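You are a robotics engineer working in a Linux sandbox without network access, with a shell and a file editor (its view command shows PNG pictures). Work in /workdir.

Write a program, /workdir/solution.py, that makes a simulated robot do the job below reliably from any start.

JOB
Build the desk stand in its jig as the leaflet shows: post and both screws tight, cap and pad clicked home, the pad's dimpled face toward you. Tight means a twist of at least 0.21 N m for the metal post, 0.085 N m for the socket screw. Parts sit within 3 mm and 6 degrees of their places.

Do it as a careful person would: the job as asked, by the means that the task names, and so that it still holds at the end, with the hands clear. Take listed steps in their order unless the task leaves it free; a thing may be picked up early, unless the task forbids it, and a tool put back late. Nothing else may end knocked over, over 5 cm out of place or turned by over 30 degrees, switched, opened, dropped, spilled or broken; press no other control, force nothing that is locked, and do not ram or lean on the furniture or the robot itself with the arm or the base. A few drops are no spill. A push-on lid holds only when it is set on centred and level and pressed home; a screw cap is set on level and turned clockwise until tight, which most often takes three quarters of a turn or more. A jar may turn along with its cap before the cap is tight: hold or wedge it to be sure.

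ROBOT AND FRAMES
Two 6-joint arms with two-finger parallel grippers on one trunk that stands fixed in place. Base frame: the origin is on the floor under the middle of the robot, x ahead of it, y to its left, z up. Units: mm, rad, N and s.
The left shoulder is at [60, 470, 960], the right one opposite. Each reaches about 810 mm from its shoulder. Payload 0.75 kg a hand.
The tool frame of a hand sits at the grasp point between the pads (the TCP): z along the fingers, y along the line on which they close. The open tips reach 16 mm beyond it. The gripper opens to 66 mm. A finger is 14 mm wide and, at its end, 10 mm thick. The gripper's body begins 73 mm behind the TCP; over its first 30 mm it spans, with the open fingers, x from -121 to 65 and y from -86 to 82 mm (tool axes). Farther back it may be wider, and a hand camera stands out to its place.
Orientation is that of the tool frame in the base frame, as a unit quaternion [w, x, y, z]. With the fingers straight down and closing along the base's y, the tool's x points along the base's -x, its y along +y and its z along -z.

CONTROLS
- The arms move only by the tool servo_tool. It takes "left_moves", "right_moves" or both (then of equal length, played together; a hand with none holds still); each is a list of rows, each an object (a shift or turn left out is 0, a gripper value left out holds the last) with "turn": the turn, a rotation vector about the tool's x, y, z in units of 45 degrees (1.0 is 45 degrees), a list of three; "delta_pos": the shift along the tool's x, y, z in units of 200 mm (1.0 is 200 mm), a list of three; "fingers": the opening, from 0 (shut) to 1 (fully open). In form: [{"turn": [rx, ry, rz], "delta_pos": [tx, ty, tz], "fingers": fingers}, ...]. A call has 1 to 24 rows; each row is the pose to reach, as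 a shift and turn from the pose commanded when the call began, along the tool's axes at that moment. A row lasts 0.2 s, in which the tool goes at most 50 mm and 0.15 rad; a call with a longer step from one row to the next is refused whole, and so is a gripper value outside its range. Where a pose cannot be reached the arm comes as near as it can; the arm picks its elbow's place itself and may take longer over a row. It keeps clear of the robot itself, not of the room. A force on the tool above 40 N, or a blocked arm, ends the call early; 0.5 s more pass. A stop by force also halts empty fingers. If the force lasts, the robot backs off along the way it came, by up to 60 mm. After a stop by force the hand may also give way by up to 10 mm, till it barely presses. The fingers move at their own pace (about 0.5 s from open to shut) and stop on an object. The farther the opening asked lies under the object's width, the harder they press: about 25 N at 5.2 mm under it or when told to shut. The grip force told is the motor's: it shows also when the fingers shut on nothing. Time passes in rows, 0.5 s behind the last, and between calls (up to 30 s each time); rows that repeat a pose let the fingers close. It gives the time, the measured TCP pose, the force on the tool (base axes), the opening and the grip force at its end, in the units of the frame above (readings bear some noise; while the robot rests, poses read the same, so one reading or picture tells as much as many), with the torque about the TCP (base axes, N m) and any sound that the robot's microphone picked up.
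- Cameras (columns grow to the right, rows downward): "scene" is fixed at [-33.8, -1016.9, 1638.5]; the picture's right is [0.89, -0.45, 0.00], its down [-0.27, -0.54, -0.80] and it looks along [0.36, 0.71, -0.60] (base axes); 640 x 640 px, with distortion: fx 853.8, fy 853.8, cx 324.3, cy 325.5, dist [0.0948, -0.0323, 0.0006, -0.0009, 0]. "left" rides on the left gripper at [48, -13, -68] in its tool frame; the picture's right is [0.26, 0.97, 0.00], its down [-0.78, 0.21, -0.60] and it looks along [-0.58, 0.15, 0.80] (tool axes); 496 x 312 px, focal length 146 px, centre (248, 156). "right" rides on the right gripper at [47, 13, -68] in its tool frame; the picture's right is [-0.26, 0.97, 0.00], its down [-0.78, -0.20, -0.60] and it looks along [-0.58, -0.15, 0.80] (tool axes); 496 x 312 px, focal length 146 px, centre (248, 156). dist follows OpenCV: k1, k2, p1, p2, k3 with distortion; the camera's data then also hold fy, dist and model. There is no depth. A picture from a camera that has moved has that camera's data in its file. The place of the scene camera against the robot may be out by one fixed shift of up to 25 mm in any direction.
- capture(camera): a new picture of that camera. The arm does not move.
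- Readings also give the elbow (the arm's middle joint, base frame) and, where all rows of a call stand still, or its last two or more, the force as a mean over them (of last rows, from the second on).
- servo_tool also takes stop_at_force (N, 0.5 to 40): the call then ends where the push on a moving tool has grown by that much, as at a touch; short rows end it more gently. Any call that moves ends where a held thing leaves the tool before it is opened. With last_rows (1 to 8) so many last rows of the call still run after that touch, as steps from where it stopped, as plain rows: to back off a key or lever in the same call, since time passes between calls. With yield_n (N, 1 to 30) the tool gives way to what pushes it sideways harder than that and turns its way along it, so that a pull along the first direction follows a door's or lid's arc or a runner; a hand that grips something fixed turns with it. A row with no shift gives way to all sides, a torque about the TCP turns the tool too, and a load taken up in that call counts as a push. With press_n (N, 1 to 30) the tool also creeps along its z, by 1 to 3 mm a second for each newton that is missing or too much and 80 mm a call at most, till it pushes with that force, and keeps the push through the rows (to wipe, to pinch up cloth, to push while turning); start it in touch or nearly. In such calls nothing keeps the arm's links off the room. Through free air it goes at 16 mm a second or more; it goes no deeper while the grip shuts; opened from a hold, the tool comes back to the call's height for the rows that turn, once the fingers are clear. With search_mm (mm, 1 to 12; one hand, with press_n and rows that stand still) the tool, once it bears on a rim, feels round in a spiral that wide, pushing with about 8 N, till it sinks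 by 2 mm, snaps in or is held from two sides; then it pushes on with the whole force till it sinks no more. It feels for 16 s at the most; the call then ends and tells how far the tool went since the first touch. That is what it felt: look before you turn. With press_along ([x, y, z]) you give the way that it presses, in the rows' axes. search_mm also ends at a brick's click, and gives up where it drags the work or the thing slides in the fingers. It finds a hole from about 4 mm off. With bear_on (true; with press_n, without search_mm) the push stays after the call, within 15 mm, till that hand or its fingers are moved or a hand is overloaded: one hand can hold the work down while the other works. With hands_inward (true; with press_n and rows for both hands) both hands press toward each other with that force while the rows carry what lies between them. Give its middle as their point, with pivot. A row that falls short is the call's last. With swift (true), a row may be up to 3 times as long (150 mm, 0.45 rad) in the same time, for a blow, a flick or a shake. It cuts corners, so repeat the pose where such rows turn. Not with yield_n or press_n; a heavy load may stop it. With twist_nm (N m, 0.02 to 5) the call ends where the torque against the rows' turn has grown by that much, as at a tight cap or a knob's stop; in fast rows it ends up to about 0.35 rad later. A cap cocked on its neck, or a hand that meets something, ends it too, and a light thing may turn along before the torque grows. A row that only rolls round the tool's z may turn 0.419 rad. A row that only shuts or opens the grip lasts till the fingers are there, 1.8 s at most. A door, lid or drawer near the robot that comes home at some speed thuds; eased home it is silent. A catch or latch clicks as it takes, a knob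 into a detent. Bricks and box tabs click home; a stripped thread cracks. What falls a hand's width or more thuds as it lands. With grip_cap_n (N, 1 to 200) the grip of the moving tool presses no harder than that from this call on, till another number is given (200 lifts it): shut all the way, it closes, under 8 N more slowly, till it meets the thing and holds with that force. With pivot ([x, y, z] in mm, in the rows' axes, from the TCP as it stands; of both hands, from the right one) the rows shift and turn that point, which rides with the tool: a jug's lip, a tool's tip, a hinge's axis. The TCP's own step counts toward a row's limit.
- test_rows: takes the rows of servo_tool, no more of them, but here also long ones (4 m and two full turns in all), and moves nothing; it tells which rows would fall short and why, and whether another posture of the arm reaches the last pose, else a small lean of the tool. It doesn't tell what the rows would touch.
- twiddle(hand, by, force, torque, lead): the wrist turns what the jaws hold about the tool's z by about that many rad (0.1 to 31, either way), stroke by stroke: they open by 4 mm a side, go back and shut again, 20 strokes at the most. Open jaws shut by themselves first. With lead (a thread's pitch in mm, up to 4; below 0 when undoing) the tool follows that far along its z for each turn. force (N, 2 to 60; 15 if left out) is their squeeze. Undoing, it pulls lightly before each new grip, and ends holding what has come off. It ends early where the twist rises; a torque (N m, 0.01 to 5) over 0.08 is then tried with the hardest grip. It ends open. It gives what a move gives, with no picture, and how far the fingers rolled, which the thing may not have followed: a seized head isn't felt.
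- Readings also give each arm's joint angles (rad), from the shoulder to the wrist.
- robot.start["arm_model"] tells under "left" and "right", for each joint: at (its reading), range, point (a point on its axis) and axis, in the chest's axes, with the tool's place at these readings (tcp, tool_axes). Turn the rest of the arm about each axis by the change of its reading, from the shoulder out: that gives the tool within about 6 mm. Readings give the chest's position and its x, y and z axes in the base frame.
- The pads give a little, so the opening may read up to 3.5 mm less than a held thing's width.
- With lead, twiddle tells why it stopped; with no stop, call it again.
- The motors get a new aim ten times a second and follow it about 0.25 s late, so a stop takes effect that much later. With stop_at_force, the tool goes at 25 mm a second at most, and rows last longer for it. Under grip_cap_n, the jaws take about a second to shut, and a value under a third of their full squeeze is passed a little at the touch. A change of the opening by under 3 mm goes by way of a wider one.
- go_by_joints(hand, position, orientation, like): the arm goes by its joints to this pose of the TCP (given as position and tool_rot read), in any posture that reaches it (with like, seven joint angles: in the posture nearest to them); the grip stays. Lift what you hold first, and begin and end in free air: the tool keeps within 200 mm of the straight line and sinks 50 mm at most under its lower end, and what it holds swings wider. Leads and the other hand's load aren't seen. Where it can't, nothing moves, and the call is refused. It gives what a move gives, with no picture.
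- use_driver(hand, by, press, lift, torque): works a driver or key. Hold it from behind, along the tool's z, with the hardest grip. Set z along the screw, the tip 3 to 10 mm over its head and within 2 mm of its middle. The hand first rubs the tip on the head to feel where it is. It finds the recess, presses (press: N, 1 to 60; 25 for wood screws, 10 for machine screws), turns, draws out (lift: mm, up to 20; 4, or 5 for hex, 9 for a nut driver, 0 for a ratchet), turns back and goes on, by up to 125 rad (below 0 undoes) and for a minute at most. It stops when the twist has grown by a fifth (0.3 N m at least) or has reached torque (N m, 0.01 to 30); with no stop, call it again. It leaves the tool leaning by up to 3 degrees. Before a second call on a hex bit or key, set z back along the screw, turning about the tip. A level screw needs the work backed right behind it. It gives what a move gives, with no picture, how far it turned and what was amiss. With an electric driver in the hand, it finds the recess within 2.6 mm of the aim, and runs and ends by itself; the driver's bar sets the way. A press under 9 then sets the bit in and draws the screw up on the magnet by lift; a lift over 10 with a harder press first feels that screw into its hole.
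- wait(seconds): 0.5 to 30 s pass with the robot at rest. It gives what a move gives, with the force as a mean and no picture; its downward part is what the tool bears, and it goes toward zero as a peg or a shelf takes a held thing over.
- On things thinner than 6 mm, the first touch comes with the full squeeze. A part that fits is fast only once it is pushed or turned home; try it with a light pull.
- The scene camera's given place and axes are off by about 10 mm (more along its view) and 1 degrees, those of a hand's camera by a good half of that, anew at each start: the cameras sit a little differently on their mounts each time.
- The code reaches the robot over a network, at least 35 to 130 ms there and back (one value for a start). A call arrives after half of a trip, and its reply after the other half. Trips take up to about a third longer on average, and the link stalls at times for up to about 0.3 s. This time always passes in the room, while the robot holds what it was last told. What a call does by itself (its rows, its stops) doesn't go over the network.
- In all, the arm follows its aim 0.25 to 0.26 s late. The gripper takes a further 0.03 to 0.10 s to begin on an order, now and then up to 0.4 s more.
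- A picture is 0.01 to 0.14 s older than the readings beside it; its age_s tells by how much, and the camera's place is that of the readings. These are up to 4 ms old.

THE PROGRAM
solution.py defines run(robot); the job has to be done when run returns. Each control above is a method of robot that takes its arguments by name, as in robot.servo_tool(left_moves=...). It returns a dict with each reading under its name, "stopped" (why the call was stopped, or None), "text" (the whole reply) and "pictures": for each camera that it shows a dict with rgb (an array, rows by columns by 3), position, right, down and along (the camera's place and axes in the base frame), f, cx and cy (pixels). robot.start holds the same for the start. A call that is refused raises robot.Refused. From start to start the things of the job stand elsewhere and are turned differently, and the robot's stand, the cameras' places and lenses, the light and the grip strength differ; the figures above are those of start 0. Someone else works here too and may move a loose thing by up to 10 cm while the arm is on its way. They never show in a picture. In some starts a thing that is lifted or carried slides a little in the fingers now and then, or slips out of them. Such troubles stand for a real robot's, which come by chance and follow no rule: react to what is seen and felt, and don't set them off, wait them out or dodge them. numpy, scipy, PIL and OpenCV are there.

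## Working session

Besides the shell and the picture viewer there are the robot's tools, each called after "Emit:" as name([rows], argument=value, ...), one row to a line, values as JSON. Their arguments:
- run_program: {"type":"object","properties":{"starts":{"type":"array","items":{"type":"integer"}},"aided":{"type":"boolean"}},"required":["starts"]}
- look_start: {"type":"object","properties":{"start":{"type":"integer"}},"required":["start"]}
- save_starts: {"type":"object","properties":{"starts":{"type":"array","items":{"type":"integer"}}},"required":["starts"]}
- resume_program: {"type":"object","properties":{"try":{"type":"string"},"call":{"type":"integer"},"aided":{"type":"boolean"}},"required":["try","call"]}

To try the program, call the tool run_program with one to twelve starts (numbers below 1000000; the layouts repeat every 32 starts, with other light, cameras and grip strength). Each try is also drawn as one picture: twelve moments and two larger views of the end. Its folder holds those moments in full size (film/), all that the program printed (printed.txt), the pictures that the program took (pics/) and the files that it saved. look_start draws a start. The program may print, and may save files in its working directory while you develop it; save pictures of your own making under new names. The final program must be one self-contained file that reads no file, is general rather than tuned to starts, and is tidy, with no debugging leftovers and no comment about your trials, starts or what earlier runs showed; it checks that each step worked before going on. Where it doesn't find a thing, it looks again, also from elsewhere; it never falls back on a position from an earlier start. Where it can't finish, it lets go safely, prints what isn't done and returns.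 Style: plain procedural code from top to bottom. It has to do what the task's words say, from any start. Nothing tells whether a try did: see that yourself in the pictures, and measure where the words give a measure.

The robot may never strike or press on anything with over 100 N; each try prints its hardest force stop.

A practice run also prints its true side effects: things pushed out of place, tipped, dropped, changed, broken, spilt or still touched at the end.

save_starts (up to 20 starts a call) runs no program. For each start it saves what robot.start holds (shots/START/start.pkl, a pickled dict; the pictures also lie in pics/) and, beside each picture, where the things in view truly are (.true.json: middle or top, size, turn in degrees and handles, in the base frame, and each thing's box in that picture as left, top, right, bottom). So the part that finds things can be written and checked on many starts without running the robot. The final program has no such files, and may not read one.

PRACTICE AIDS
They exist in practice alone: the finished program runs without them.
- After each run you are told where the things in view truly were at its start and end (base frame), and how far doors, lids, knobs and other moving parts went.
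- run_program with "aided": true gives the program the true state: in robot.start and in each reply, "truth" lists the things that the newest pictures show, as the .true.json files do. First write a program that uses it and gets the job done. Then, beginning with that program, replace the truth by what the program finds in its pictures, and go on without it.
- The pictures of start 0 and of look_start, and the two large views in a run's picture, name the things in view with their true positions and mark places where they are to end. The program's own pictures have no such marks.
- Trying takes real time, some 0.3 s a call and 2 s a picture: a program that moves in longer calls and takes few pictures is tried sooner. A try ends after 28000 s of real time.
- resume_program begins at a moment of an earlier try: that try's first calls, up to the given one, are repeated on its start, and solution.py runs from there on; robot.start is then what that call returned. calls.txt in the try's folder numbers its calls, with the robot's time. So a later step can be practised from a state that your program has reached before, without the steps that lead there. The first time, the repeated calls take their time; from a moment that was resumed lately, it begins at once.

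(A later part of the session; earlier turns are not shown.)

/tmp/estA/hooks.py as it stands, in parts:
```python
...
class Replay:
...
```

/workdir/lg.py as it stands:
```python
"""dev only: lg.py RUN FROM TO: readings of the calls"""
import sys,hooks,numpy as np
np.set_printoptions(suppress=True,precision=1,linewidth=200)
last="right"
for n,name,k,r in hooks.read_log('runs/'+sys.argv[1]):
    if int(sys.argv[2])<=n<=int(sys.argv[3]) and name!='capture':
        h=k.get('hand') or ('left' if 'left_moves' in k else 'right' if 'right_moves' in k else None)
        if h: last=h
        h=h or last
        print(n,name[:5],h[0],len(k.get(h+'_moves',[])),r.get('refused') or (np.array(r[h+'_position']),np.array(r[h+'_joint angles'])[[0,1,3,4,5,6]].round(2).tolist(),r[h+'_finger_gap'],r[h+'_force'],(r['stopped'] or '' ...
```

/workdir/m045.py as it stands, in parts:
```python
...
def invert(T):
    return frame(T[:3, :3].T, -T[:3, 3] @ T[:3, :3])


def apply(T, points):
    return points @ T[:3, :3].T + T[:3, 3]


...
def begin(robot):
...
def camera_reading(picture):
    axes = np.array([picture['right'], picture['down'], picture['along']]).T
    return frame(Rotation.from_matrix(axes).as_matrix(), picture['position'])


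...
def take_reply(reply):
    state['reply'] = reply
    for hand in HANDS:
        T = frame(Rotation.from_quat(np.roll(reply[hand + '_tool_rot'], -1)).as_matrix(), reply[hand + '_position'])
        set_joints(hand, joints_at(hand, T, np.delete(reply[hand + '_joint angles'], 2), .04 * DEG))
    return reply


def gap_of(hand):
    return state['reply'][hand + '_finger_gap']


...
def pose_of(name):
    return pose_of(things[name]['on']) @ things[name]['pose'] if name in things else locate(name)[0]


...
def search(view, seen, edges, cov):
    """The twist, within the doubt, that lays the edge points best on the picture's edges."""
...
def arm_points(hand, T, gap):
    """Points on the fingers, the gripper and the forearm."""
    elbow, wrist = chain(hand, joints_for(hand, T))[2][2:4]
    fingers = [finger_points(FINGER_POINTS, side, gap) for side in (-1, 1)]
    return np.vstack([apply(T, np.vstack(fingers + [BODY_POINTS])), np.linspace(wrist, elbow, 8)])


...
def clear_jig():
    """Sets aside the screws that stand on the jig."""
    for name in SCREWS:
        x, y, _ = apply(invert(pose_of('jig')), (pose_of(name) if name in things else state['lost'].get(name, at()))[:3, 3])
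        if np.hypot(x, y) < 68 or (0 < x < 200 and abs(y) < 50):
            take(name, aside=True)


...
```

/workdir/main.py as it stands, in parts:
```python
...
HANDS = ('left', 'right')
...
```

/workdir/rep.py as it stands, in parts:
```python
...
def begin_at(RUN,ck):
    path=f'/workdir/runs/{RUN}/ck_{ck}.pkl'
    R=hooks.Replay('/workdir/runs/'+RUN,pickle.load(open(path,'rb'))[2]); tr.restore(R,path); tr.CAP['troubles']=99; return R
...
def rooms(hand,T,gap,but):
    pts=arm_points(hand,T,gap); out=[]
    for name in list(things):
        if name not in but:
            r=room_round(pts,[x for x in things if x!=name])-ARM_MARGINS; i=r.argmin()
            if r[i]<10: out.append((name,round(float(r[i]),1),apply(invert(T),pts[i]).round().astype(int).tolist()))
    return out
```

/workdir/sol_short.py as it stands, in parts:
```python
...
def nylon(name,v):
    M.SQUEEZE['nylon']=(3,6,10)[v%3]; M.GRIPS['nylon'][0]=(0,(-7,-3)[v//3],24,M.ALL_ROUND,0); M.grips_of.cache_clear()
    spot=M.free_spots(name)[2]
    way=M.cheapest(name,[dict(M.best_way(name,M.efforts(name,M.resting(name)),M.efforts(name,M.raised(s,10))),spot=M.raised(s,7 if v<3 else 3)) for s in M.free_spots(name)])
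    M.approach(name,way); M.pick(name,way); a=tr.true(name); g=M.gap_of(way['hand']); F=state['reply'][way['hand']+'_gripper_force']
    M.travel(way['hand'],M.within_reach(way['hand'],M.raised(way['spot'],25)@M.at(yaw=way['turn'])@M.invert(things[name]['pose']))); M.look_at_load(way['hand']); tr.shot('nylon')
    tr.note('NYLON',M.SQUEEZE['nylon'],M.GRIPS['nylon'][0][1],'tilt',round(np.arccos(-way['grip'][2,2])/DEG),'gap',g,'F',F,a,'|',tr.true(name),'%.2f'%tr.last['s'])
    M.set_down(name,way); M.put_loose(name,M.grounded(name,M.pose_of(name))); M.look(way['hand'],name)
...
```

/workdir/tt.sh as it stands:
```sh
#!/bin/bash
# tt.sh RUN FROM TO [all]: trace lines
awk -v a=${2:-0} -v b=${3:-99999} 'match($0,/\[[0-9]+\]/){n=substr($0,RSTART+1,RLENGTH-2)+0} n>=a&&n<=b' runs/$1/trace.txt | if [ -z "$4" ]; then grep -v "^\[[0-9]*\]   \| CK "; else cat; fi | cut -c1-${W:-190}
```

View /workdir/v/a.png

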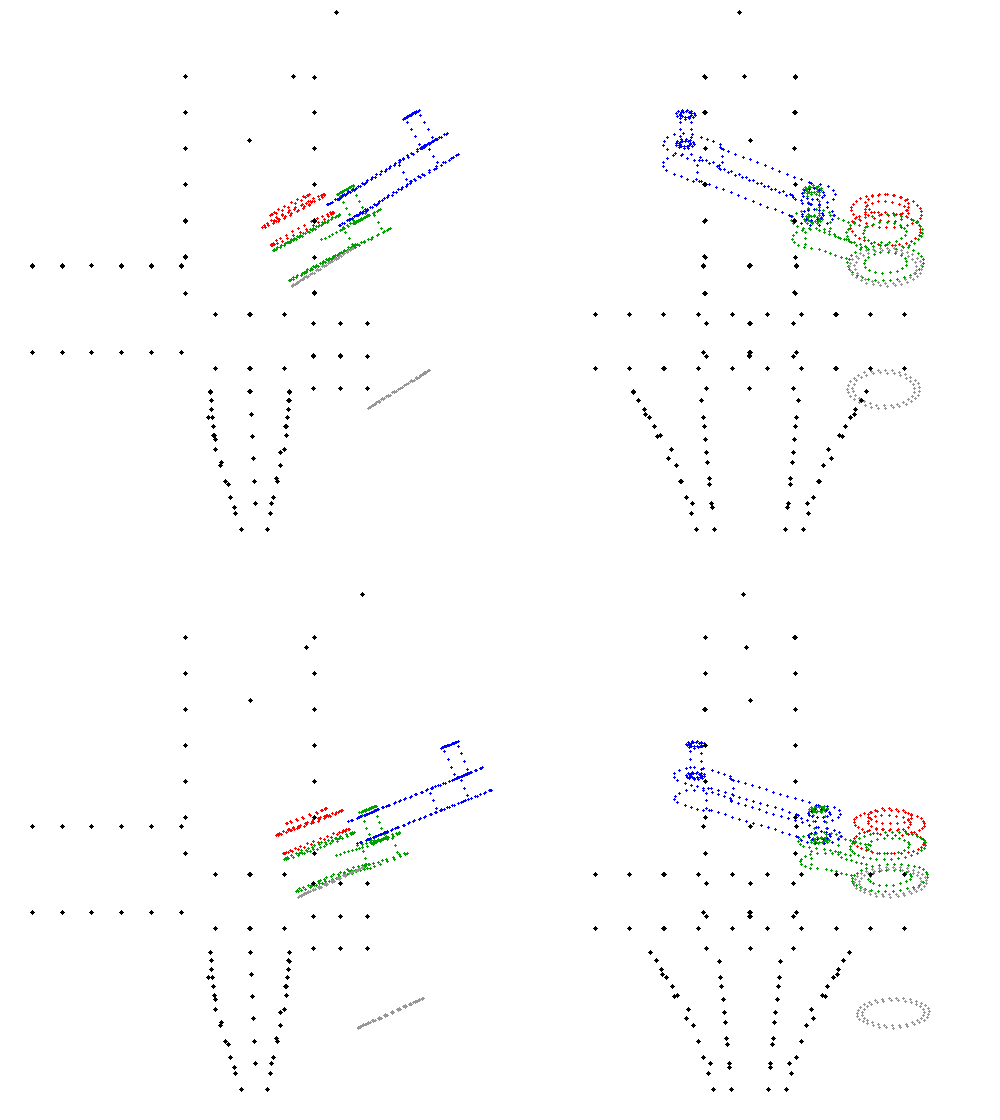

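```bash
cd /workdir && cat > t45.py <<'EOF'
from rep import *
import cv2,json
R=hooks.Replay('/workdir/runs/045_start14'); begin(R)
P=R.start['pictures']['scene']; print({k:v for k,v in P.items() if k!='rgb'})
calls=[l.split() for l in open('/workdir/runs/045_start14/calls.txt') if l[0].isdigit()]
import glob
out=[]
for run in ('045_start14','045_start0'):
  R=hooks.Replay('/workdir/runs/'+run); begin(R); P=R.start['pictures']['scene']
  for f in sorted(glob.glob(f'/workdir/runs/{run}/film/*.png'))[3:11]:
    t=float(f.split('_')[-1][:-5]); im=cv2.imread(f)
    l=min([l for l in R.log if 'time' in l[3]],key=lambda l:abs(l[3]['time']-t)); take_reply(l[3])
    cam=camera_reading(P); best=None
    for hand in HANDS:
        T=pose_of(hand)
        if abs(T[1,3])>465 and T[2,3]>1000: continue
        def px(p):
            a=apply(invert(cam),p); s=im.shape[0]/640
            return cv2.projectPoints(a,np.zeros(3),np.zeros(3),np.array([[P['f'],0,P['cx']],[0,P.get('fy',P['f']),P['cy']],[0,0,1.]]),np.array(P['dist']))[0][:,0]*s
        c=px(apply(T,np.array([[0,0,-100.]])))[0].astype(int); r=int(110*im.shape[0]/640)
        crop=cv2.getRectSubPix(im,(2*r,2*r),tuple(map(float,c))); k=400/(2*r); crop=cv2.resize(crop,(400,400),interpolation=cv2.INTER_CUBIC)
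        out.append(crop)
print(im.shape,len(out))
out=out[:12]
cv2.imwrite('/workdir/v/a.png',np.vstack([np.hstack(out[i:i+4]) for i in range(0,12,4)]))
EOF
python t45.py 2>&1 | tail -3
```

```text
{'position': array([   86.7, -1126.8,  1594.9]), 'right': array([ 0.96, -0.29,  0.  ]), 'down': array([-0.17, -0.55, -0.81]), 'along': array([ 0.24,  0.78, -0.58]), 'f': 855.1, 'cx': 324.3, 'cy': 325.5, 'fy': 855.2, 'dist': array([ 0.09, -0.03,  0.  , -0.  ,  0.  ]), 'model': 'radial', 'age_s': 0.106}
(400, 640, 3) 17
```

View /workdir/v/a.png

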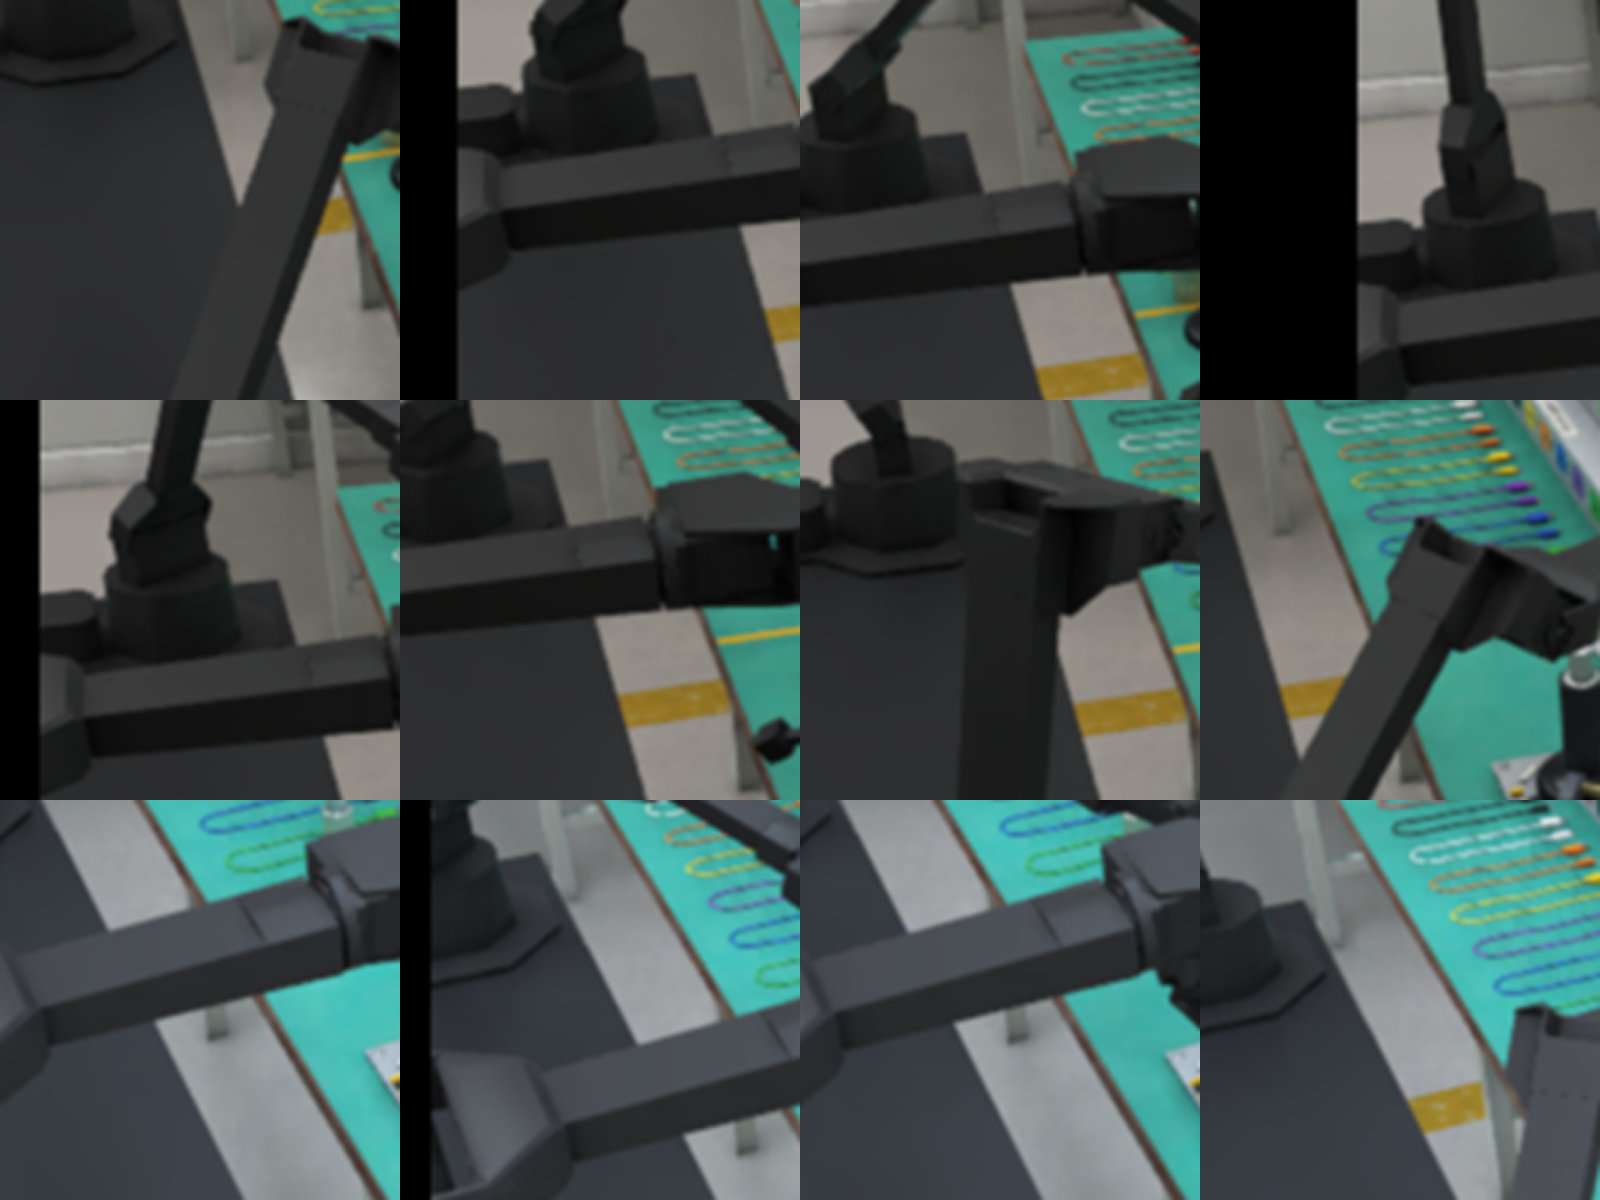

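```bash
cd /workdir && cat > t45.py <<'EOF'
from rep import *
import cv2
out=[]
for run in ('045_start14','045_start0','045_start3','045_start4','045_start6','045_start9'):
  R=hooks.Replay('/workdir/runs/'+run); begin(R); P=R.start['pictures']['scene']; im=P['rgb'][...,::-1]
  im=(255*(im/255.)**.5).astype(np.uint8)
  cam=camera_reading(P)
  for hand in ['right']:
        T=pose_of(hand)
        def px(p):
            a=apply(invert(cam),p)
            return cv2.projectPoints(a,np.zeros(3),np.zeros(3),np.array([[P['f'],0,P['cx']],[0,P.get('fy',P['f']),P['cy']],[0,0,1.]]),np.array(P['dist']))[0][:,0]
        c=px(apply(T,np.array([[-20,0,-110.]])))[0].astype(int); r=120
        crop=cv2.getRectSubPix(im,(2*r,2*r),tuple(map(float,c))); k=500/(2*r); crop=cv2.resize(crop,(500,500),interpolation=cv2.INTER_CUBIC)
        for p in (px(arm_points(hand,T,66))-c+r)*k: cv2.circle(crop,tuple(p.astype(int).tolist()),2,(0,0,255),-1)
        out.append(crop)
cv2.imwrite('/workdir/v/a.png',np.vstack([np.hstack(out[i:i+3]) for i in range(0,6,3)]))
EOF
python t45.py 2>&1 | tail -3
```

```text
(no output)
```

View /workdir/v/a.png

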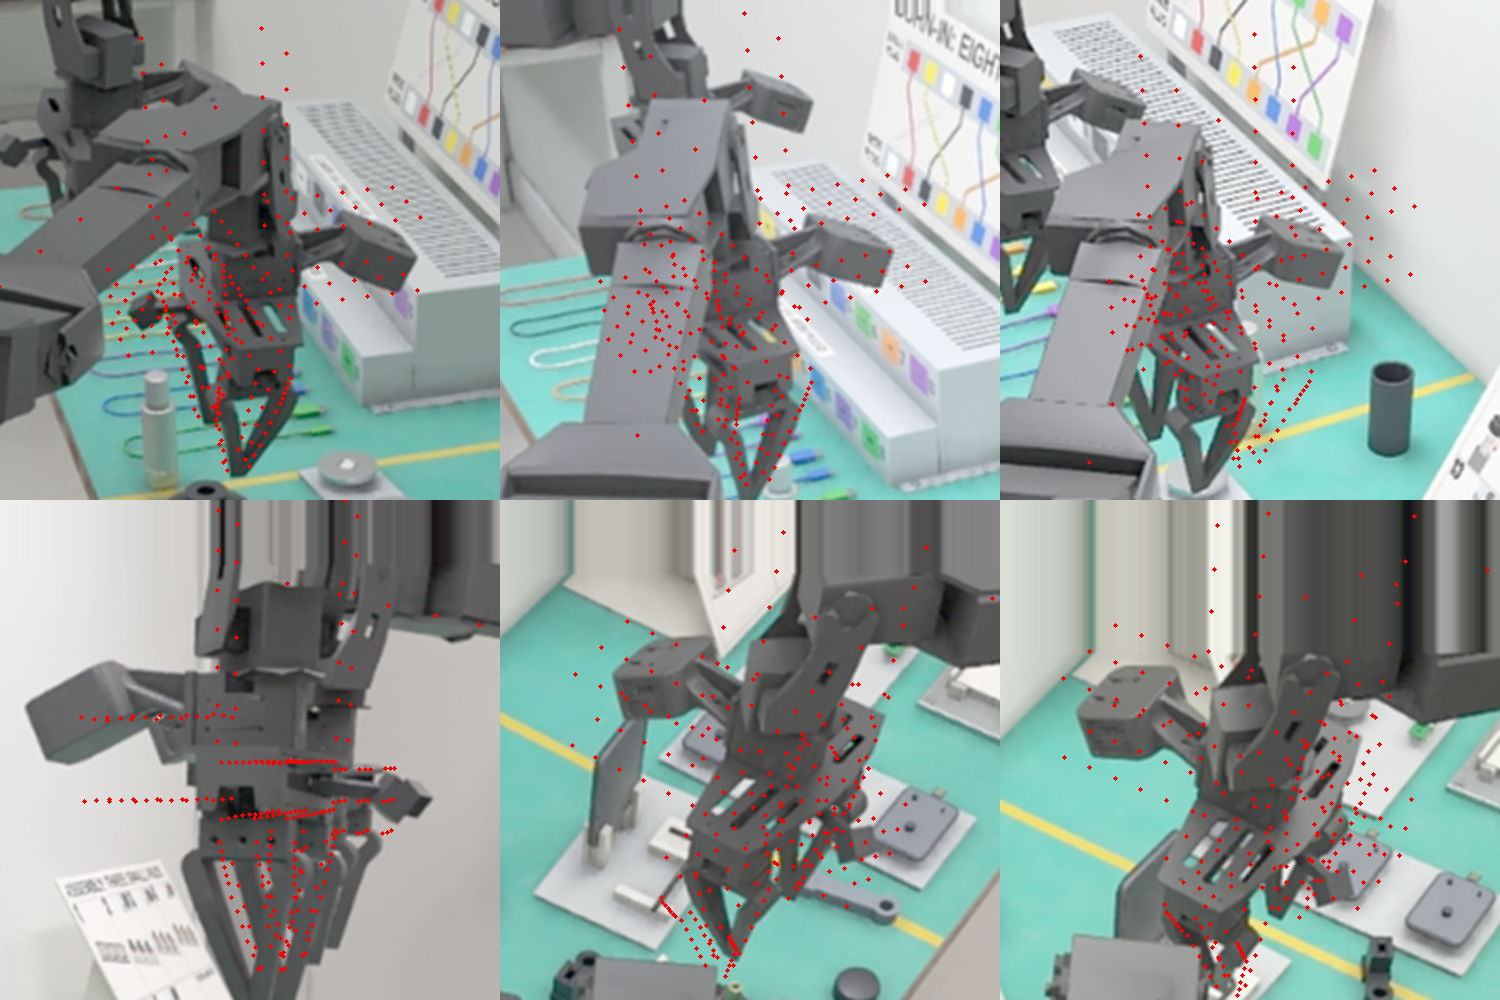

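```bash
cd /workdir && ./tt.sh 045_start3 690 954 all | grep -v "look r foot\|CK" | cut -c1-170 | head -100
```

```text
[704]   settle 5 (-0.1 -0.3 -0.6) trim (-0.5 0.3 1.6) stretch 548
[705] grasp nylon1 right gap 23.3 F 7.6
[707]   look r nylon1:0.51 in(3.9 -0.5 13.9) lean(3.4 -4.1) 
[707] pick nylon1   gap 23.3 est[542 -60 794] err(-0.3 1.0 0.9) tilt 0
[710]   look r nylon1:0.60 in(3.8 -0.3 13.9) lean(0.2 -4.1) (-2.7 3.1 45.6)
[712]   look r nylon1:0.58 in(3.8 -0.3 14.1) lean(-0.5 -1.0) (1.0 0.6 26.9)
[712] bring nylon1  (1.0 0.6 26.9) gap 23.3 est[ 365 -145  915] err(0.0 -1.1 0.9) tilt 5
[718]   settle 2 (-0.1 0.1 1.1) trim (-1.0 -0.2 0.2) stretch 556
[719]   look r nylon1:0.59 in(3.7 -0.3 14.2) lean(-0.3 -2.2) (0.2 2.2 23.1)
[728]   settle 3 (-0.1 0.2 -0.1) trim (-1.5 -0.6 0.1) stretch 558
[729]   look r nylon1:0.60 in(3.7 -0.3 14.3) lean(-0.5 -1.3) (0.7 2.1 21.7)
[735]   settle 2 (-0.2 0.0 0.3) trim (-1.6 -0.5 -0.0) stretch 558
[736]   look r nylon1:0.61 in(3.8 -0.3 14.3) lean(-0.6 -1.5) (0.4 1.7 21.1)
[745]   settle 3 (0.5 0.3 2.3) trim (-1.2 -0.5 0.3) stretch 558
[746]   look r nylon1:0.65 in(3.8 -0.3 14.3) lean(-0.1 -1.3) (1.2 2.0 22.5)
[746] (1.0 0.6 26.9) lined (1.2 2.0 22.5) play (0.2 -0.1 0.4 0.9 0.5 -0.0)
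s6:3.9 s3:1.9 s2:0.4 [752] insert nylon1 4.3881277691662035 (1.2 0.6 16.4) gap 23.3 est[ 365 -145  905] err(-0.8 -2.0 5.6) tilt 21
[756]   look r nylon1:0.36
[756] shows_seated nylon1 False 0.36 lie(0.1 -0.1 -0.1 0.3 -0.1 179.8) est[ 364 -145  888] err(-2.5 -1.5 -3.9) tilt 43
[760]   settle 1 (-0.3 0.7 -0.2) trim (-1.0 -0.8 0.4) stretch 552
s6:3.7 s4:2.4 [765] go_by_joints  pop F [-3.7, -4.5, 3.5] gap 16.7 
s2:2.6 s3:0.7 [769]  wiggle 4.0: 4.2 
[771] tamp nylon1   est[ 364 -145  888] err(0.5 0.5 -3.9) tilt 36
[773]   look r nylon1:0.36
[773] shows_seated nylon1 False 0.36 lie(0.3 -0.4 -0.5 0.2 -0.2 177.3) est[ 361 -146  888] err(-1.8 0.1 -4.4) tilt 36
[775]   look r 
[775]   look r nylon1:0.32
[775] shows_seated nylon1 False 0.32 lie(0.3 -0.0 -0.5 0.3 0.0 179.7) est[ 361 -146  887] err(-1.5 -0.1 -5.0) tilt 36
[775] let_go nylon1 False  est[ 361 -146  887] err(-1.5 -0.1 -5.0) tilt 36
[775] !! Trouble: the nylon1 is not on its seat
[776]   look r nylon1:0.40
[776] shows_seated nylon1 False 0.40 lie(-0.1 0.7 0.9 -0.3 0.6 -179.8) est[ 363 -146  888] err(-0.3 0.3 -3.7) tilt 36
[778]   look r 
[778]   look r nylon1:0.34
[778] shows_seated nylon1 False 0.34 lie(0.1 0.4 -0.4 0.2 -0.1 179.7) est[ 363 -146  887] err(-0.5 0.3 -4.7) tilt 36
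[780]   look r 
[782]   look r 
[782] seen_close nylon1 True [ 362. -146.  907.] 37 38 36 40 39  est[ 366 -145  892] err(2.7 1.2 0.2) tilt 36
[782] find_again nylon1   est[ 366 -145  892] err(2.7 1.2 0.2) tilt 36
[782] PLAN nylon1 right cost 2.5 tilt 12 w 24  
[784]   look r sleeve:0.24 nylon1:0.51
[786]   look r nylon1:0.40
[786] approach nylon1 True 0.40 est[ 365 -144  892] err(2.0 2.0 -0.1) tilt 36
[788]   look r nylon1:0.48
[803]   settle 5 (-0.1 -0.1 -0.3) trim (-1.4 -0.5 0.2) stretch 507
[804] grasp nylon1 right gap 23.3 F 6.6
[805] order servo_tool RuntimeError('the nylon1 slipped out') None
[805] !! Trouble: the nylon1 slipped out
[810]   look r nylon1:0.52
[810] shows_seated nylon1 False 0.52 lie(0.3 0.1 -0.4 -0.0 0.1 -0.9) est[ 361 -146  887] err(-8.9 -1.3 5.0) tilt 75
[812]   look r 
[812]   look r nylon1:0.46
[812] shows_seated nylon1 False 0.46 lie(0.3 -0.1 -0.7 -0.0 0.3 -0.5) est[ 361 -146  886] err(-9.5 -1.3 4.2) tilt 75
[814]   look r 
[816]   look r 
[816] seen_close nylon1 False [ 361. -146.  906.] 33 35 42 43  
[819]   look r 
[821]   look r 
[823]   look r 
[825]   look r 
[827]   look r 
[834]   look l 
[839]   look r 
[839] seen_close nylon1 False [240. -14. 750.] 7 7  
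[842]   look r 
[845]   look r 
[845] seen_close nylon1 False [240. -30. 750.] 10 10  
[850]   look l post:0.00 sleeve:0.00 collar:0.00
[854]   look r 
[854] seen_close nylon1 False [450. -62. 750.] 8  
[857]   look l 
[859]   look l 
[861]   look l 
[863]   look l 
[865]   look l 
[867]   look l 
[869]   look l 
[871]   look l 
[873]   look l 
[875]   look l 
[878]   look r 
[880]   look r 
[882]   look r 
[884]   look r 
[886]   look r 
[888]   look r 
[890]   look r 
[892]   look r 
[894]   look r 
[896]   look r 
[898]   look r 
[900]   look r 
[902]   look r 
[905]   look l 
[907]   look l 
[907] seen_close nylon1 False [354. -62. 758.] 37  
[909]   look l post:0.24
[911]   look l 
[911] seen_close nylon1 False [374. -62. 758.] 33  
[914]   look r 
```

```bash
cd /workdir && grep -n "nylon" runs/045_start7/trace.txt | grep -v "  look" | cut -c1-170 | head -40; python lg.py 045_start14 73 93 | cut -c1-170
```

```text
332:[721] PLAN nylon1 left cost 7.3 tilt 36 w 24  
335:[726] approach nylon1 True 0.46 est[543  37 766] err(-3.0 0.6 0.4) tilt 0
338:[741] grasp nylon1 left gap 22.7 F 9.7
340:[743] pick nylon1   gap 22.7 est[542  35 793] err(-2.8 -0.0 2.2) tilt 3
343:[747] bring nylon1  (-1.7 -1.0 27.7) gap 22.7 est[413 -96 915] err(-3.2 0.6 0.6) tilt 1
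344:[747] CK nylon1_hover 1014 1147
354:s6:8.5 [774] insert nylon1 -3.027222449697774 (-0.5 0.8 14.7) gap 22.7 est[414 -95 902] err(-1.6 1.4 -0.0) tilt 2
356:[777] shows_seated nylon1 True 0.50 lie(0.2 -0.2 0.1 0.2 -0.4 -15.3) est[414 -95 888] err(-1.6 -0.3 -0.3) tilt 1
358:[778] shows_seated nylon1 True 0.52 lie(0.1 -0.2 0.0 0.3 -0.4 -15.2) est[414 -95 888] err(-1.8 -0.2 -0.1) tilt 1
359:[778] let_go nylon1 True  est[414 -95 888] err(-1.8 -0.2 -0.1) tilt 1
360:[778] CK nylon1 1041 1177
431:[913] PLAN nylon2 right cost 6.9 tilt 30 w 24  
434:[917] approach nylon2 True 0.44 est[544  -5 766] err(-0.4 1.5 0.2) tilt 0
437:[926] grasp nylon2 right gap 22.9 F 6.3
439:[928] pick nylon2   gap 22.9 est[543  -5 793] err(-0.6 0.7 1.2) tilt 3
442:[932] bring nylon2  (0.1 1.2 29.5) gap 22.9 est[ 412 -182  935] err(-1.4 2.0 -0.2) tilt 2
443:[932] CK nylon2_hover 1229 1366
453:s6:4.4 s3:3.0 [961] insert nylon2 1.3513510193344018 (-0.4 -0.3 15.5) gap 23.1 est[ 411 -183  921] err(-0.7 0.7 1.8) tilt 15
455:[964] shows_seated nylon2 True 0.42 lie(-0.9 0.9 4.5 -0.6 -0.5 0.2) est[ 413 -182  910] err(1.0 2.2 1.9) tilt 60
457:[965] shows_seated nylon2 False 0.24 lie(-0.0 0.0 0.0 -0.0 0.0 0.0) est[ 412 -183  905] err(0.2 1.2 -2.6) tilt 60
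460:[967] shows_seated nylon2 True 0.44 lie(-1.2 1.2 2.0 -0.5 -0.2 0.0) est[ 413 -181  907] err(1.3 2.6 -0.6) tilt 60
461:[967] let_go nylon2 True  est[ 413 -181  907] err(1.3 2.6 -0.6) tilt 60
462:[967] CK nylon2 1262 1410
74 servo r 7 (array([433. , -99.1, 797.7]), [0.8, 0.8, 1.22, -0.06, 1.13, 0.25], 25.1, [8.5, 7.9, 8.2], '')
76 go_by r 0 (array([ 432. , -100.8,  797.8]), [0.81, 0.8, 1.22, -0.08, 1.14, 0.24], 25.1, [11.0, 8.0, -11.3], '')
77 go_by r 0 (array([431.3, -99.2, 792.7]), [0.81, 0.81, 1.22, -0.06, 1.13, 0.24], 25.1, [6.3, 5.4, 7.7], '')
78 wait r 0 (array([431.4, -99.1, 792.2]), [0.8, 0.81, 1.22, -0.06, 1.13, 0.24], 25.1, [6.9, 7.3, 7.3], '')
79 go_by r 0 (array([ 429.8, -100.7,  790.5]), [0.81, 0.81, 1.23, -0.08, 1.12, 0.22], 25.1, [21.1, 19.7, -13.8], '')
80 go_by r 0 (array([430. , -98.7, 790.8]), [0.81, 0.8, 1.24, -0.07, 1.1, 0.21], 25.1, [14.6, 16.4, 8.1], '')
81 wait r 0 (array([430. , -98.5, 790.6]), [0.81, 0.8, 1.25, -0.07, 1.1, 0.21], 25.1, [14.1, 14.7, 9.0], '')
82 go_by r 0 (array([ 427.7, -100.6,  790.4]), [0.82, 0.8, 1.25, -0.08, 1.11, 0.19], 25.1, [22.3, 19.7, -17.7], '')
83 go_by r 0 (array([428.9, -98. , 790.6]), [0.81, 0.79, 1.26, -0.07, 1.08, 0.19], 25.1, [17.3, 17.6, 9.0], '')
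84 wait r 0 (array([429. , -97.8, 790.6]), [0.81, 0.79, 1.26, -0.07, 1.08, 0.19], 25.1, [18.6, 18.6, 10.1], '')
85 go_by r 0 (array([425.4, -99.7, 791.1]), [0.82, 0.79, 1.26, -0.08, 1.1, 0.17], 25.1, [18.8, 17.1, -19.9], '')
86 go_by r 0 (array([427.8, -97.4, 791.1]), [0.82, 0.79, 1.26, -0.07, 1.08, 0.19], 25.1, [14.3, 14.5, 9.2], '')
87 wait r 0 (array([427.8, -97.3, 791.2]), [0.82, 0.79, 1.26, -0.07, 1.08, 0.19], 25.1, [11.0, 11.1, 9.7], '')
88 go_by r 0 (array([424.7, -98.6, 792.6]), [0.82, 0.79, 1.25, -0.08, 1.11, 0.18], 25.1, [15.8, 14.3, -16.0], '')
89 go_by r 0 (array([426.9, -95.8, 791.7]), [0.82, 0.79, 1.26, -0.07, 1.08, 0.2], 25.1, [15.3, 17.6, 10.0], '')
90 wait r 0 (array([427. , -95.5, 791.6]), [0.82, 0.79, 1.26, -0.06, 1.08, 0.2], 25.1, [14.0, 17.4, 11.2], '')
91 servo r 2 (array([426.3, -95.9, 791.5]), [0.82, 0.79, 1.26, -0.06, 1.08, 0.19], 0.0, [10.3, 11.1, 7.6], '')
92 servo r 2 (array([426.3, -95.9, 791.4]), [0.82, 0.79, 1.26, -0.06, 1.08, 0.19], 23.7, [14.0, 16.4, 10.2], '')
93 servo r 7 (array([426.5, -96. , 827.6]), [0.82, 0.73, 1.24, -0.06, 1.17, 0.18], 23.7, [0.3, 1.0, -3.9], '')
```

```bash
cd /workdir && cat > t44.py <<'EOF'
from rep import *
for n in (74,78,81):
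    R=begin_at('045_start14','survey'); R.log=[l for l in R.log if l[0]<=n]
    try: M.clear_jig()
    except hooks.Diverged: pass
    T=pose_of('right')
    print(n,T[:3,3].round(),'z',T[:3,2].round(2),'x',T[:3,0].round(2),rooms('right',T,gap_of('right'),['screw1']), 'screw in tool',apply(invert(T),apply(pose_of('screw1'),np.array([0,0,18]))).round(1))
    P=apply(invert(T)@pose_of('jig'),np.array([[122.5,y,z] for y in(-16.8,16.8) for z in (100,147.5)])); print(P.round().tolist())
EOF
python t44.py 2>&1 | grep -v stopped; python - <<'EOF'
import cv2,numpy as np,glob
fs=sorted(glob.glob('/workdir/runs/045_start7/o_*seated_nylon2*'))+sorted(glob.glob('/workdir/runs/045_start7/o_*bring_nylon2*'))+sorted(glob.glob('/workdir/runs/045_start3/o_0[78]*nylon1*'))[1:6]
print([f[-24:] for f in fs])
ims=[cv2.resize(cv2.imread(f),(540,428)) for f in fs][:9]
while len(ims)<9: ims.append(0*ims[0])
cv2.imwrite('/workdir/v/a.png',np.vstack([np.hstack(ims[i:i+3]) for i in (0,3,6)]))
EOF
```

```text
74 [432. -88. 799.] z [ 0.03  0.02 -1.  ] x [-0.84 -0.54 -0.03] [] screw in tool [11.1 -1.4 22.4]
[[66.0, -44.0, -54.0], [64.0, -44.0, -101.0], [37.0, -62.0, -53.0], [36.0, -62.0, -100.0]]
78 [431. -88. 793.] z [ 0.02  0.01 -1.  ] x [-0.83 -0.55 -0.02] [] screw in tool [ 9.5 -1.9 16.9]
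[[65.0, -44.0, -58.0], [64.0, -44.0, -106.0], [37.0, -62.0, -58.0], [36.0, -62.0, -105.0]]
81 [430. -88. 792.] z [ 0.04  0.02 -1.  ] x [-0.81 -0.58 -0.04] [('jig', 8.8, [65, -24, -98])] screw in tool [ 8.9 -2.7 15.2]
[[65.0, -43.0, -61.0], [63.0, -43.0, -108.0], [37.0, -62.0, -60.0], [35.0, -62.0, -107.0]]
['o_0964_seated_nylon2.jpg', 'o_0965_seated_nylon2.jpg', 'o_0967_seated_nylon2.jpg', '/o_0932_bring_nylon2.jpg', '/o_0712_bring_nylon1.jpg', 'o_0756_seated_nylon1.jpg', 'o_0773_seated_nylon1.jpg', 'o_0775_seated_nylon1.jpg', 'o_0776_seated_nylon1.jpg']
```

View /workdir/v/a.png

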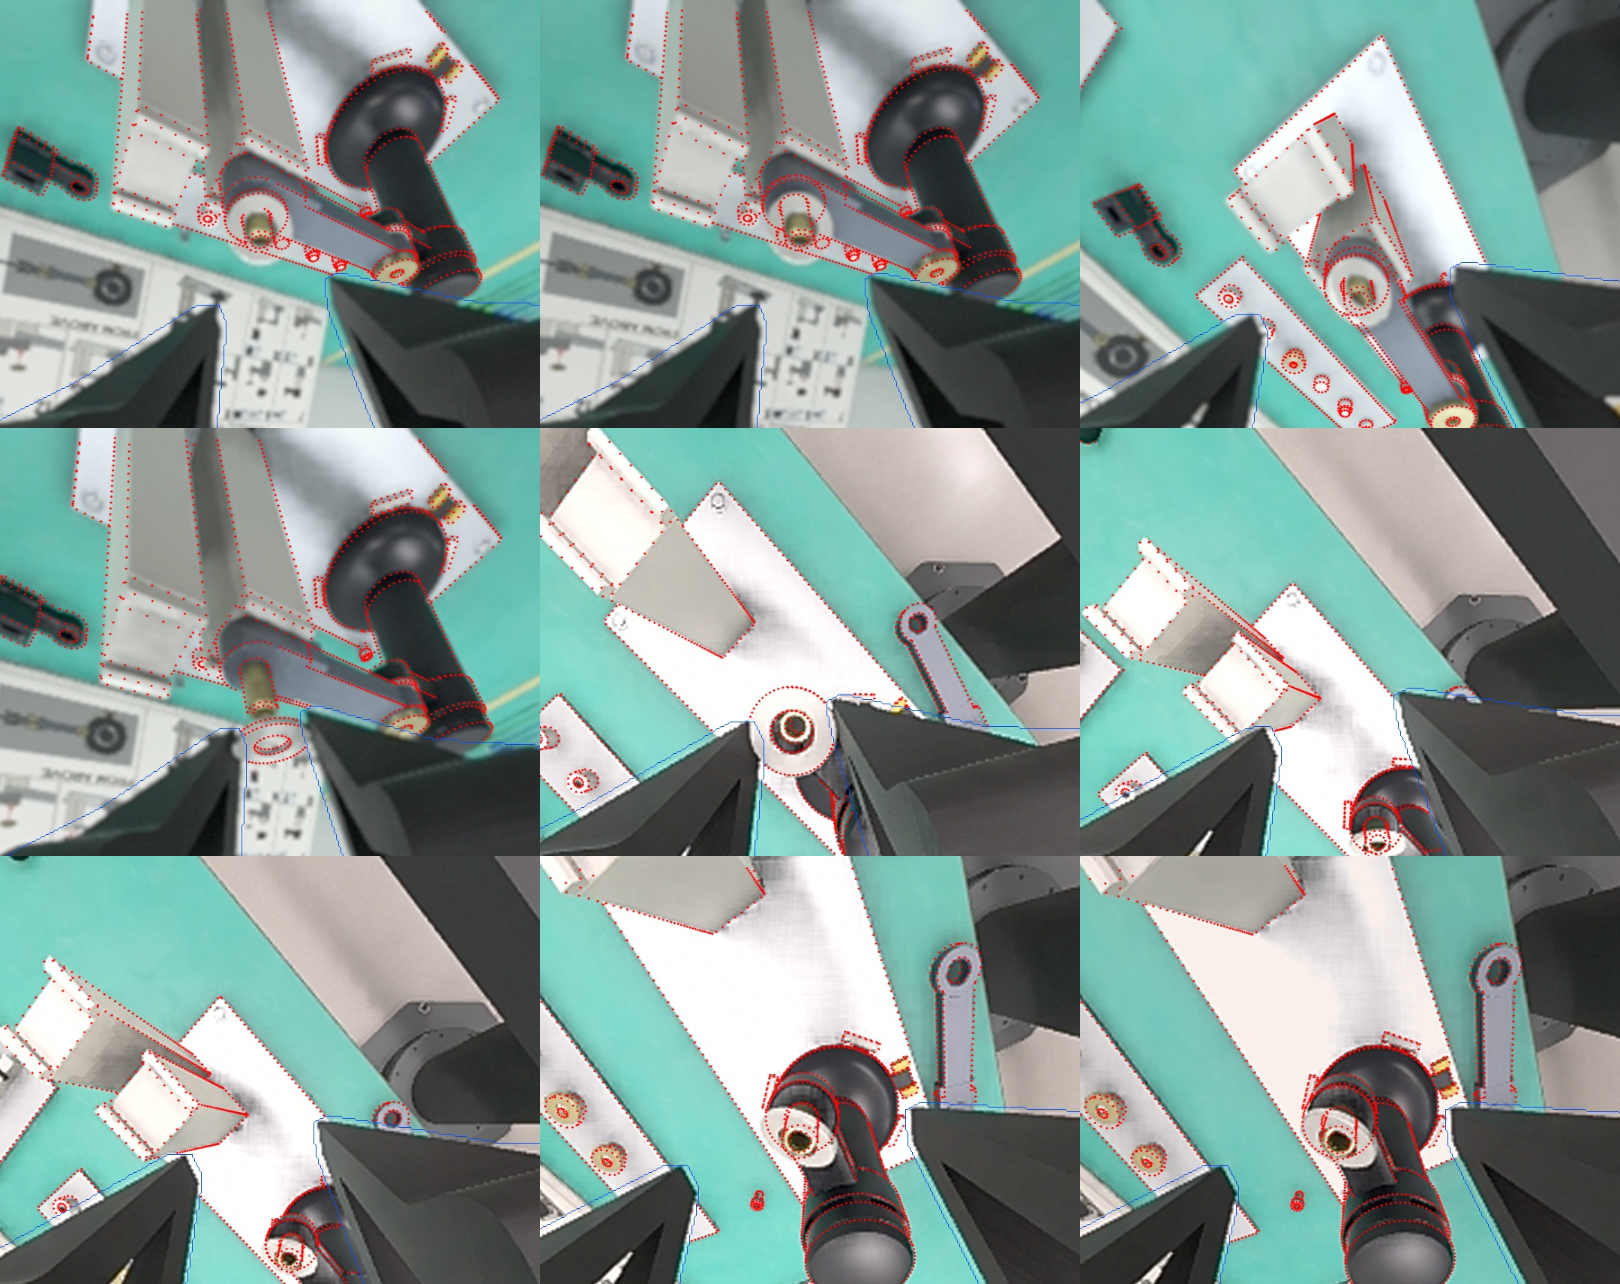

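```bash
cd /workdir && cat > st_nylon.py <<'EOF'
import re,glob,sys
for d in sorted(sum([glob.glob(f'/workdir/runs/{r}_start*') for r in sys.argv[1:]],[])):
    L=open(d+'/trace.txt').read().split('\n'); cur=None; lined=''
    for l in L:
        m=re.search(r'PLAN (nylon\d) (\w)\w+ cost (\S+) tilt (\d+) w \d+\s*(relay)?',l)
        if m:
            if cur: print(cur)
            cur=f"{d.split('/')[-1][1:].replace('_start',':')} n{m[1][-1]} {m[2]}{m[4]} {m[5] or ''}"; continue
        if cur is None: continue
        if ' PLAN ' in l: print(cur); cur=None; continue
        if m:=re.search(r'grasp nylon\d \w+ gap (\S+) F (\S+)',l): cur+=f' F{m[2]}'
        if m:=re.search(r'bring nylon.*tilt (\d+)',l): cur+=f' t{m[1]}'
        if m:=re.search(r'lined (\(.*?\))',l): cur+=f' L{m[1]}'
        if m:=re.search(r'^(.*)\[\d+\] insert nylon\d \S+ (\(.*?\)).*tilt (\d+)',l): cur+=f' {m[1]}>{m[2]} t{m[3]}'
        if m:=re.search(r'shows_seated nylon\d (\w)\w+ (\S+) .*tilt (\d+)',l): cur+=f' {m[1]}{m[3]}'
        if 'tamp nylon' in l: cur+=' TAMP'
        if 'Trouble' in l: cur+=' !'+l.split('Trouble:')[1][-14:]
    if cur: print(cur)
EOF
python st_nylon.py 043 044 045 | cut -c1-170
```

```text
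43:12 n1 r12  F6.8 t1 L(-0.9 0.2 23.4) s6:6.8 >(0.1 -0.6 16.5) t1 T1 T1
43:12 n2 r12  F7.7 t3 L(-1.0 0.6 21.8) s6:6.7 >(0.7 -0.5 15.1) t4 T1 T1
43:13 n1 r36  F8.4 t3 L(-0.5 0.2 20.8) s6:5.6 >(0.2 -1.0 15.3) t4 T1 T1
43:13 n2 r24  F4.8 t13 L(0.4 0.6 22.8) s6:6.8 >(0.1 0.1 16.0) t12 T1 T1
43:15 n1 l30  F4.3 t3 L(1.2 -0.7 20.9) s6:3.5 s2:4.0 >(-0.2 0.6 13.4) t3 T3 T3
43:15 n2 l42  !not to be seen !not to be seen
43:18 n1 l36  F7.6 t3 L(0.6 0.1 21.1) s6:5.1 >(0.4 0.5 16.0) t3 T1 T1
43:18 n2 r24  F6.7 t1 L(0.0 -0.3 22.4) s6:5.6 s2:1.3 >(-0.3 -0.0 15.5) t2 T1 T1
43:42 n1 l36  F5.4 t2 L(1.1 0.2 21.2) s6:7.2 >(-0.1 -0.1 14.0) t5 T1 T1
43:42 n2 r36  F5.2 t9 L(1.3 0.1 22.5) s6:5.9 >(0.0 0.2 16.7) t9 T1 T1
43:54 n1 l36  F4.8 t2 L(-0.1 -1.2 23.4) s6:2.9 s3:2.3 s2:0.5 >(0.9 -0.7 17.7) t2 T1 T1
43:54 n2 r36  F8.5 t2 L(0.0 0.6 22.8) s6:5.4 s2:1.7 >(0.1 0.1 15.7) t3 T1 T1
43:60 n1 r24  F7.1 t9 L(0.2 0.4 23.3) s6:3.4 s3:3.2 >(0.4 -0.1 16.7) t11 T1 T1
43:60 n2 r12  F7.0 t0 L(-0.7 -0.2 22.8) s6:7.3 >(-0.9 -0.3 15.4) t3 T1 T1
43:62 n1 l36  F6.5 t2 L(-0.3 -0.3 23.2) s6:7.3 >(0.1 0.6 15.9) t2 T1 T1
43:62 n2 r36  F6.7 t7 L(-0.1 0.2 22.2) s6:6.0 >(-0.5 -0.3 16.2) t5 T1 T1
43:63 n1 l18  F5.7 t3 L(-0.2 -1.1 23.0) s6:6.4 >(0.4 0.0 16.6) t2 T1 T1
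43:63 n2 r36  !not to be seen !not to be seen
44:15 n1 l30  F3.8 t3 !n1 slipped out F90 F90
44:15 n1 r6  F4.3 t82 F36 TAMP F36 F36 !ot on its seat F36 F36 !not to be seen F36 F36
44:2 n1 l6  F5.5 !n1 slipped out
44:2 n1 l6  F4.5 !n1 slipped out
44:2 n1 l6  !sed the nylon1
44:2 n1 l6  !sed the nylon1
44:2 n1 l6  !sed the nylon1
44:2 n1 l6  F3.8 !n1 slipped out
44:21 n1 l12  F8.7 t1 L(-0.6 0.2 22.4) s6:9.2 >(-0.5 1.4 13.2) t3 T1 T1
44:21 n2 l24  F7.0 t3 L(-0.6 -0.4 25.2) s6:6.5 s3:0.6 s3:6.3 >(-0.4 1.0 11.8) t2 T1 T1
44:25 n1 r36  F5.8 t6 L(1.2 0.9 21.4) s6:4.7 >(0.4 0.5 16.7) t8 T1 T1
44:25 n2 r36  F6.9 t3 L(1.6 0.8 23.0) s6:5.3 s2:2.9 >(0.2 0.4 14.8) t10 T1 T1
44:29 n1 l18  F6.4 t2 L(0.6 -0.8 21.9) s6:3.7 s3:4.8 >(-0.2 1.0 13.3) t3 T1 T1
44:29 n2 r36  F5.1 t3 L(-0.8 0.7 20.8) s6:3.0 s3:0.7 >(1.3 -0.8 17.0) t27 T27 T27
44:42 n1 l36  F4.1 t1 L(0.8 0.3 22.5) s6:3.5 s3:5.1 >(-1.5 0.6 13.8) t4 T1 T1
44:42 n2 r36  F3.9 t14 L(-1.1 -0.7 22.7) s6:5.0 s2:1.6 >(-0.3 -0.5 16.1) t40 T173 T173
44:5 n1 l30  F3.6 t2 L(0.9 0.1 22.0) s6:3.3 s3:7.7 >(-0.8 -0.2 11.0) t2 T1 T1
44:5 n2 r36  F5.8 t3 L(0.2 0.3 23.5) s6:7.4 >(-0.7 -0.1 16.1) t8 T1 T1
44:62 n1 l36  F7.3 t3 L(-0.6 -0.6 22.4) s6:6.5 >(0.1 0.6 15.9) t3 T1 T1
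44:62 n2 r36  F6.2 t2 L(0.4 0.5 23.6) s6:4.8 s4:1.2 s2:1.2 >(0.6 0.2 16.4) t13 F45 TAMP T1
44:63 n1 l18  F4.3 t3 L(-0.6 -0.9 23.3) s6:6.6 >(0.0 0.4 16.6) t4 T1 T1
44:63 n2 l36  F4.1 t3 L(0.4 -1.2 25.6) s6:7.4 s3:4.2 >(0.4 1.3 14.1) t2 T4 T4
44:8 n1 l18  F6.5 t3 L(1.5 -0.3 20.5) s5:2.6 s3:1.2 >(-0.5 -0.6 16.7) t3 T1 T1
44:8 n2 l36  F6.9 t3 L(1.7 -0.2 22.0) s6:2.9 s3:0.4 >(0.0 -0.5 18.8) t1 T1 T1
45:0 n1 l36  F7.2 t3 L(-0.6 -0.6 23.4) s6:4.1 s4:4.3 >(-1.1 -0.2 15.0) t3 T1 T1
45:0 n2 r36  F6.7 t4 L(0.4 1.5 21.2) s6:3.9 s2:1.8 >(-0.2 -0.0 15.5) t6 T1 T1
45:11 n1 l36  F5.0 t2 L(-1.5 1.3 16.5) >(-1.5 1.3 16.5) t2 T1 T1
45:11 n2 r24  F6.7 t3 L(0.4 -0.3 22.3) s6:4.6 s2:2.5 >(-0.0 -0.0 15.1) t2 T1 T1
45:14 n1 l36  F8.9 t2 L(0.7 -0.3 20.6) s5:4.6 >(-0.6 -0.2 15.9) t2 T1 T1
45:3 n1 r24  F7.6 t5 L(1.2 2.0 22.5) s6:3.9 s3:1.9 s2:0.4 >(1.2 0.6 16.4) t21 F43 TAMP F36 F36 !ot on its seat F36 F36
45:3 n1 r12  F6.6 !n1 slipped out F75 F75 !not to be seen F75 F75
45:30 n1 l36  F6.5 t2 L(-1.0 0.4 22.9) s6:9.4 >(-1.1 1.2 13.5) t3 T1 T1
45:30 n2 r36  F7.4 t4 L(0.5 0.5 23.3) s6:4.3 s4:2.1 s2:1.4 >(0.1 1.5 15.5) t23 F43 TAMP T1
45:4 n1 l30  F5.2 t2 L(-1.0 -0.1 22.8) s6:6.7 >(0.3 0.5 16.0) t2 T1 T1
45:4 n2 r36  F6.9 t6 L(0.8 0.0 22.0) s6:4.8 s2:2.5 >(0.0 -0.1 14.7) t7 T1 T1
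45:6 n1 l36  F5.1 t2 L(-0.4 -0.6 22.8) s6:8.4 >(-0.6 0.4 14.3) t2 T1 T1
45:6 n2 r36  F6.8 t0 L(0.1 0.3 23.7) s6:5.7 s3:2.8 >(-0.0 -0.5 15.1) t1 T1 T1
45:7 n1 l36  F9.7 t1 L(-1.2 -0.5 23.2) s6:8.5 >(-0.5 0.8 14.7) t2 T1 T1
45:7 n2 r30  F6.3 t2 L(-0.7 0.2 22.8) s6:4.4 s3:3.0 >(-0.4 -0.3 15.5) t15 T60 F60 T60
45:9 n1 l30  F5.1 t2 L(-0.9 -0.7 20.9) s6:2.7 s3:3.5 >(-0.1 0.6 14.6) t1 T1 T1
45:9 n2 r36  F7.5 t9 L(0.3 0.0 21.8) s6:7.0 >(-0.7 0.3 14.9) t9 T4 T4
```

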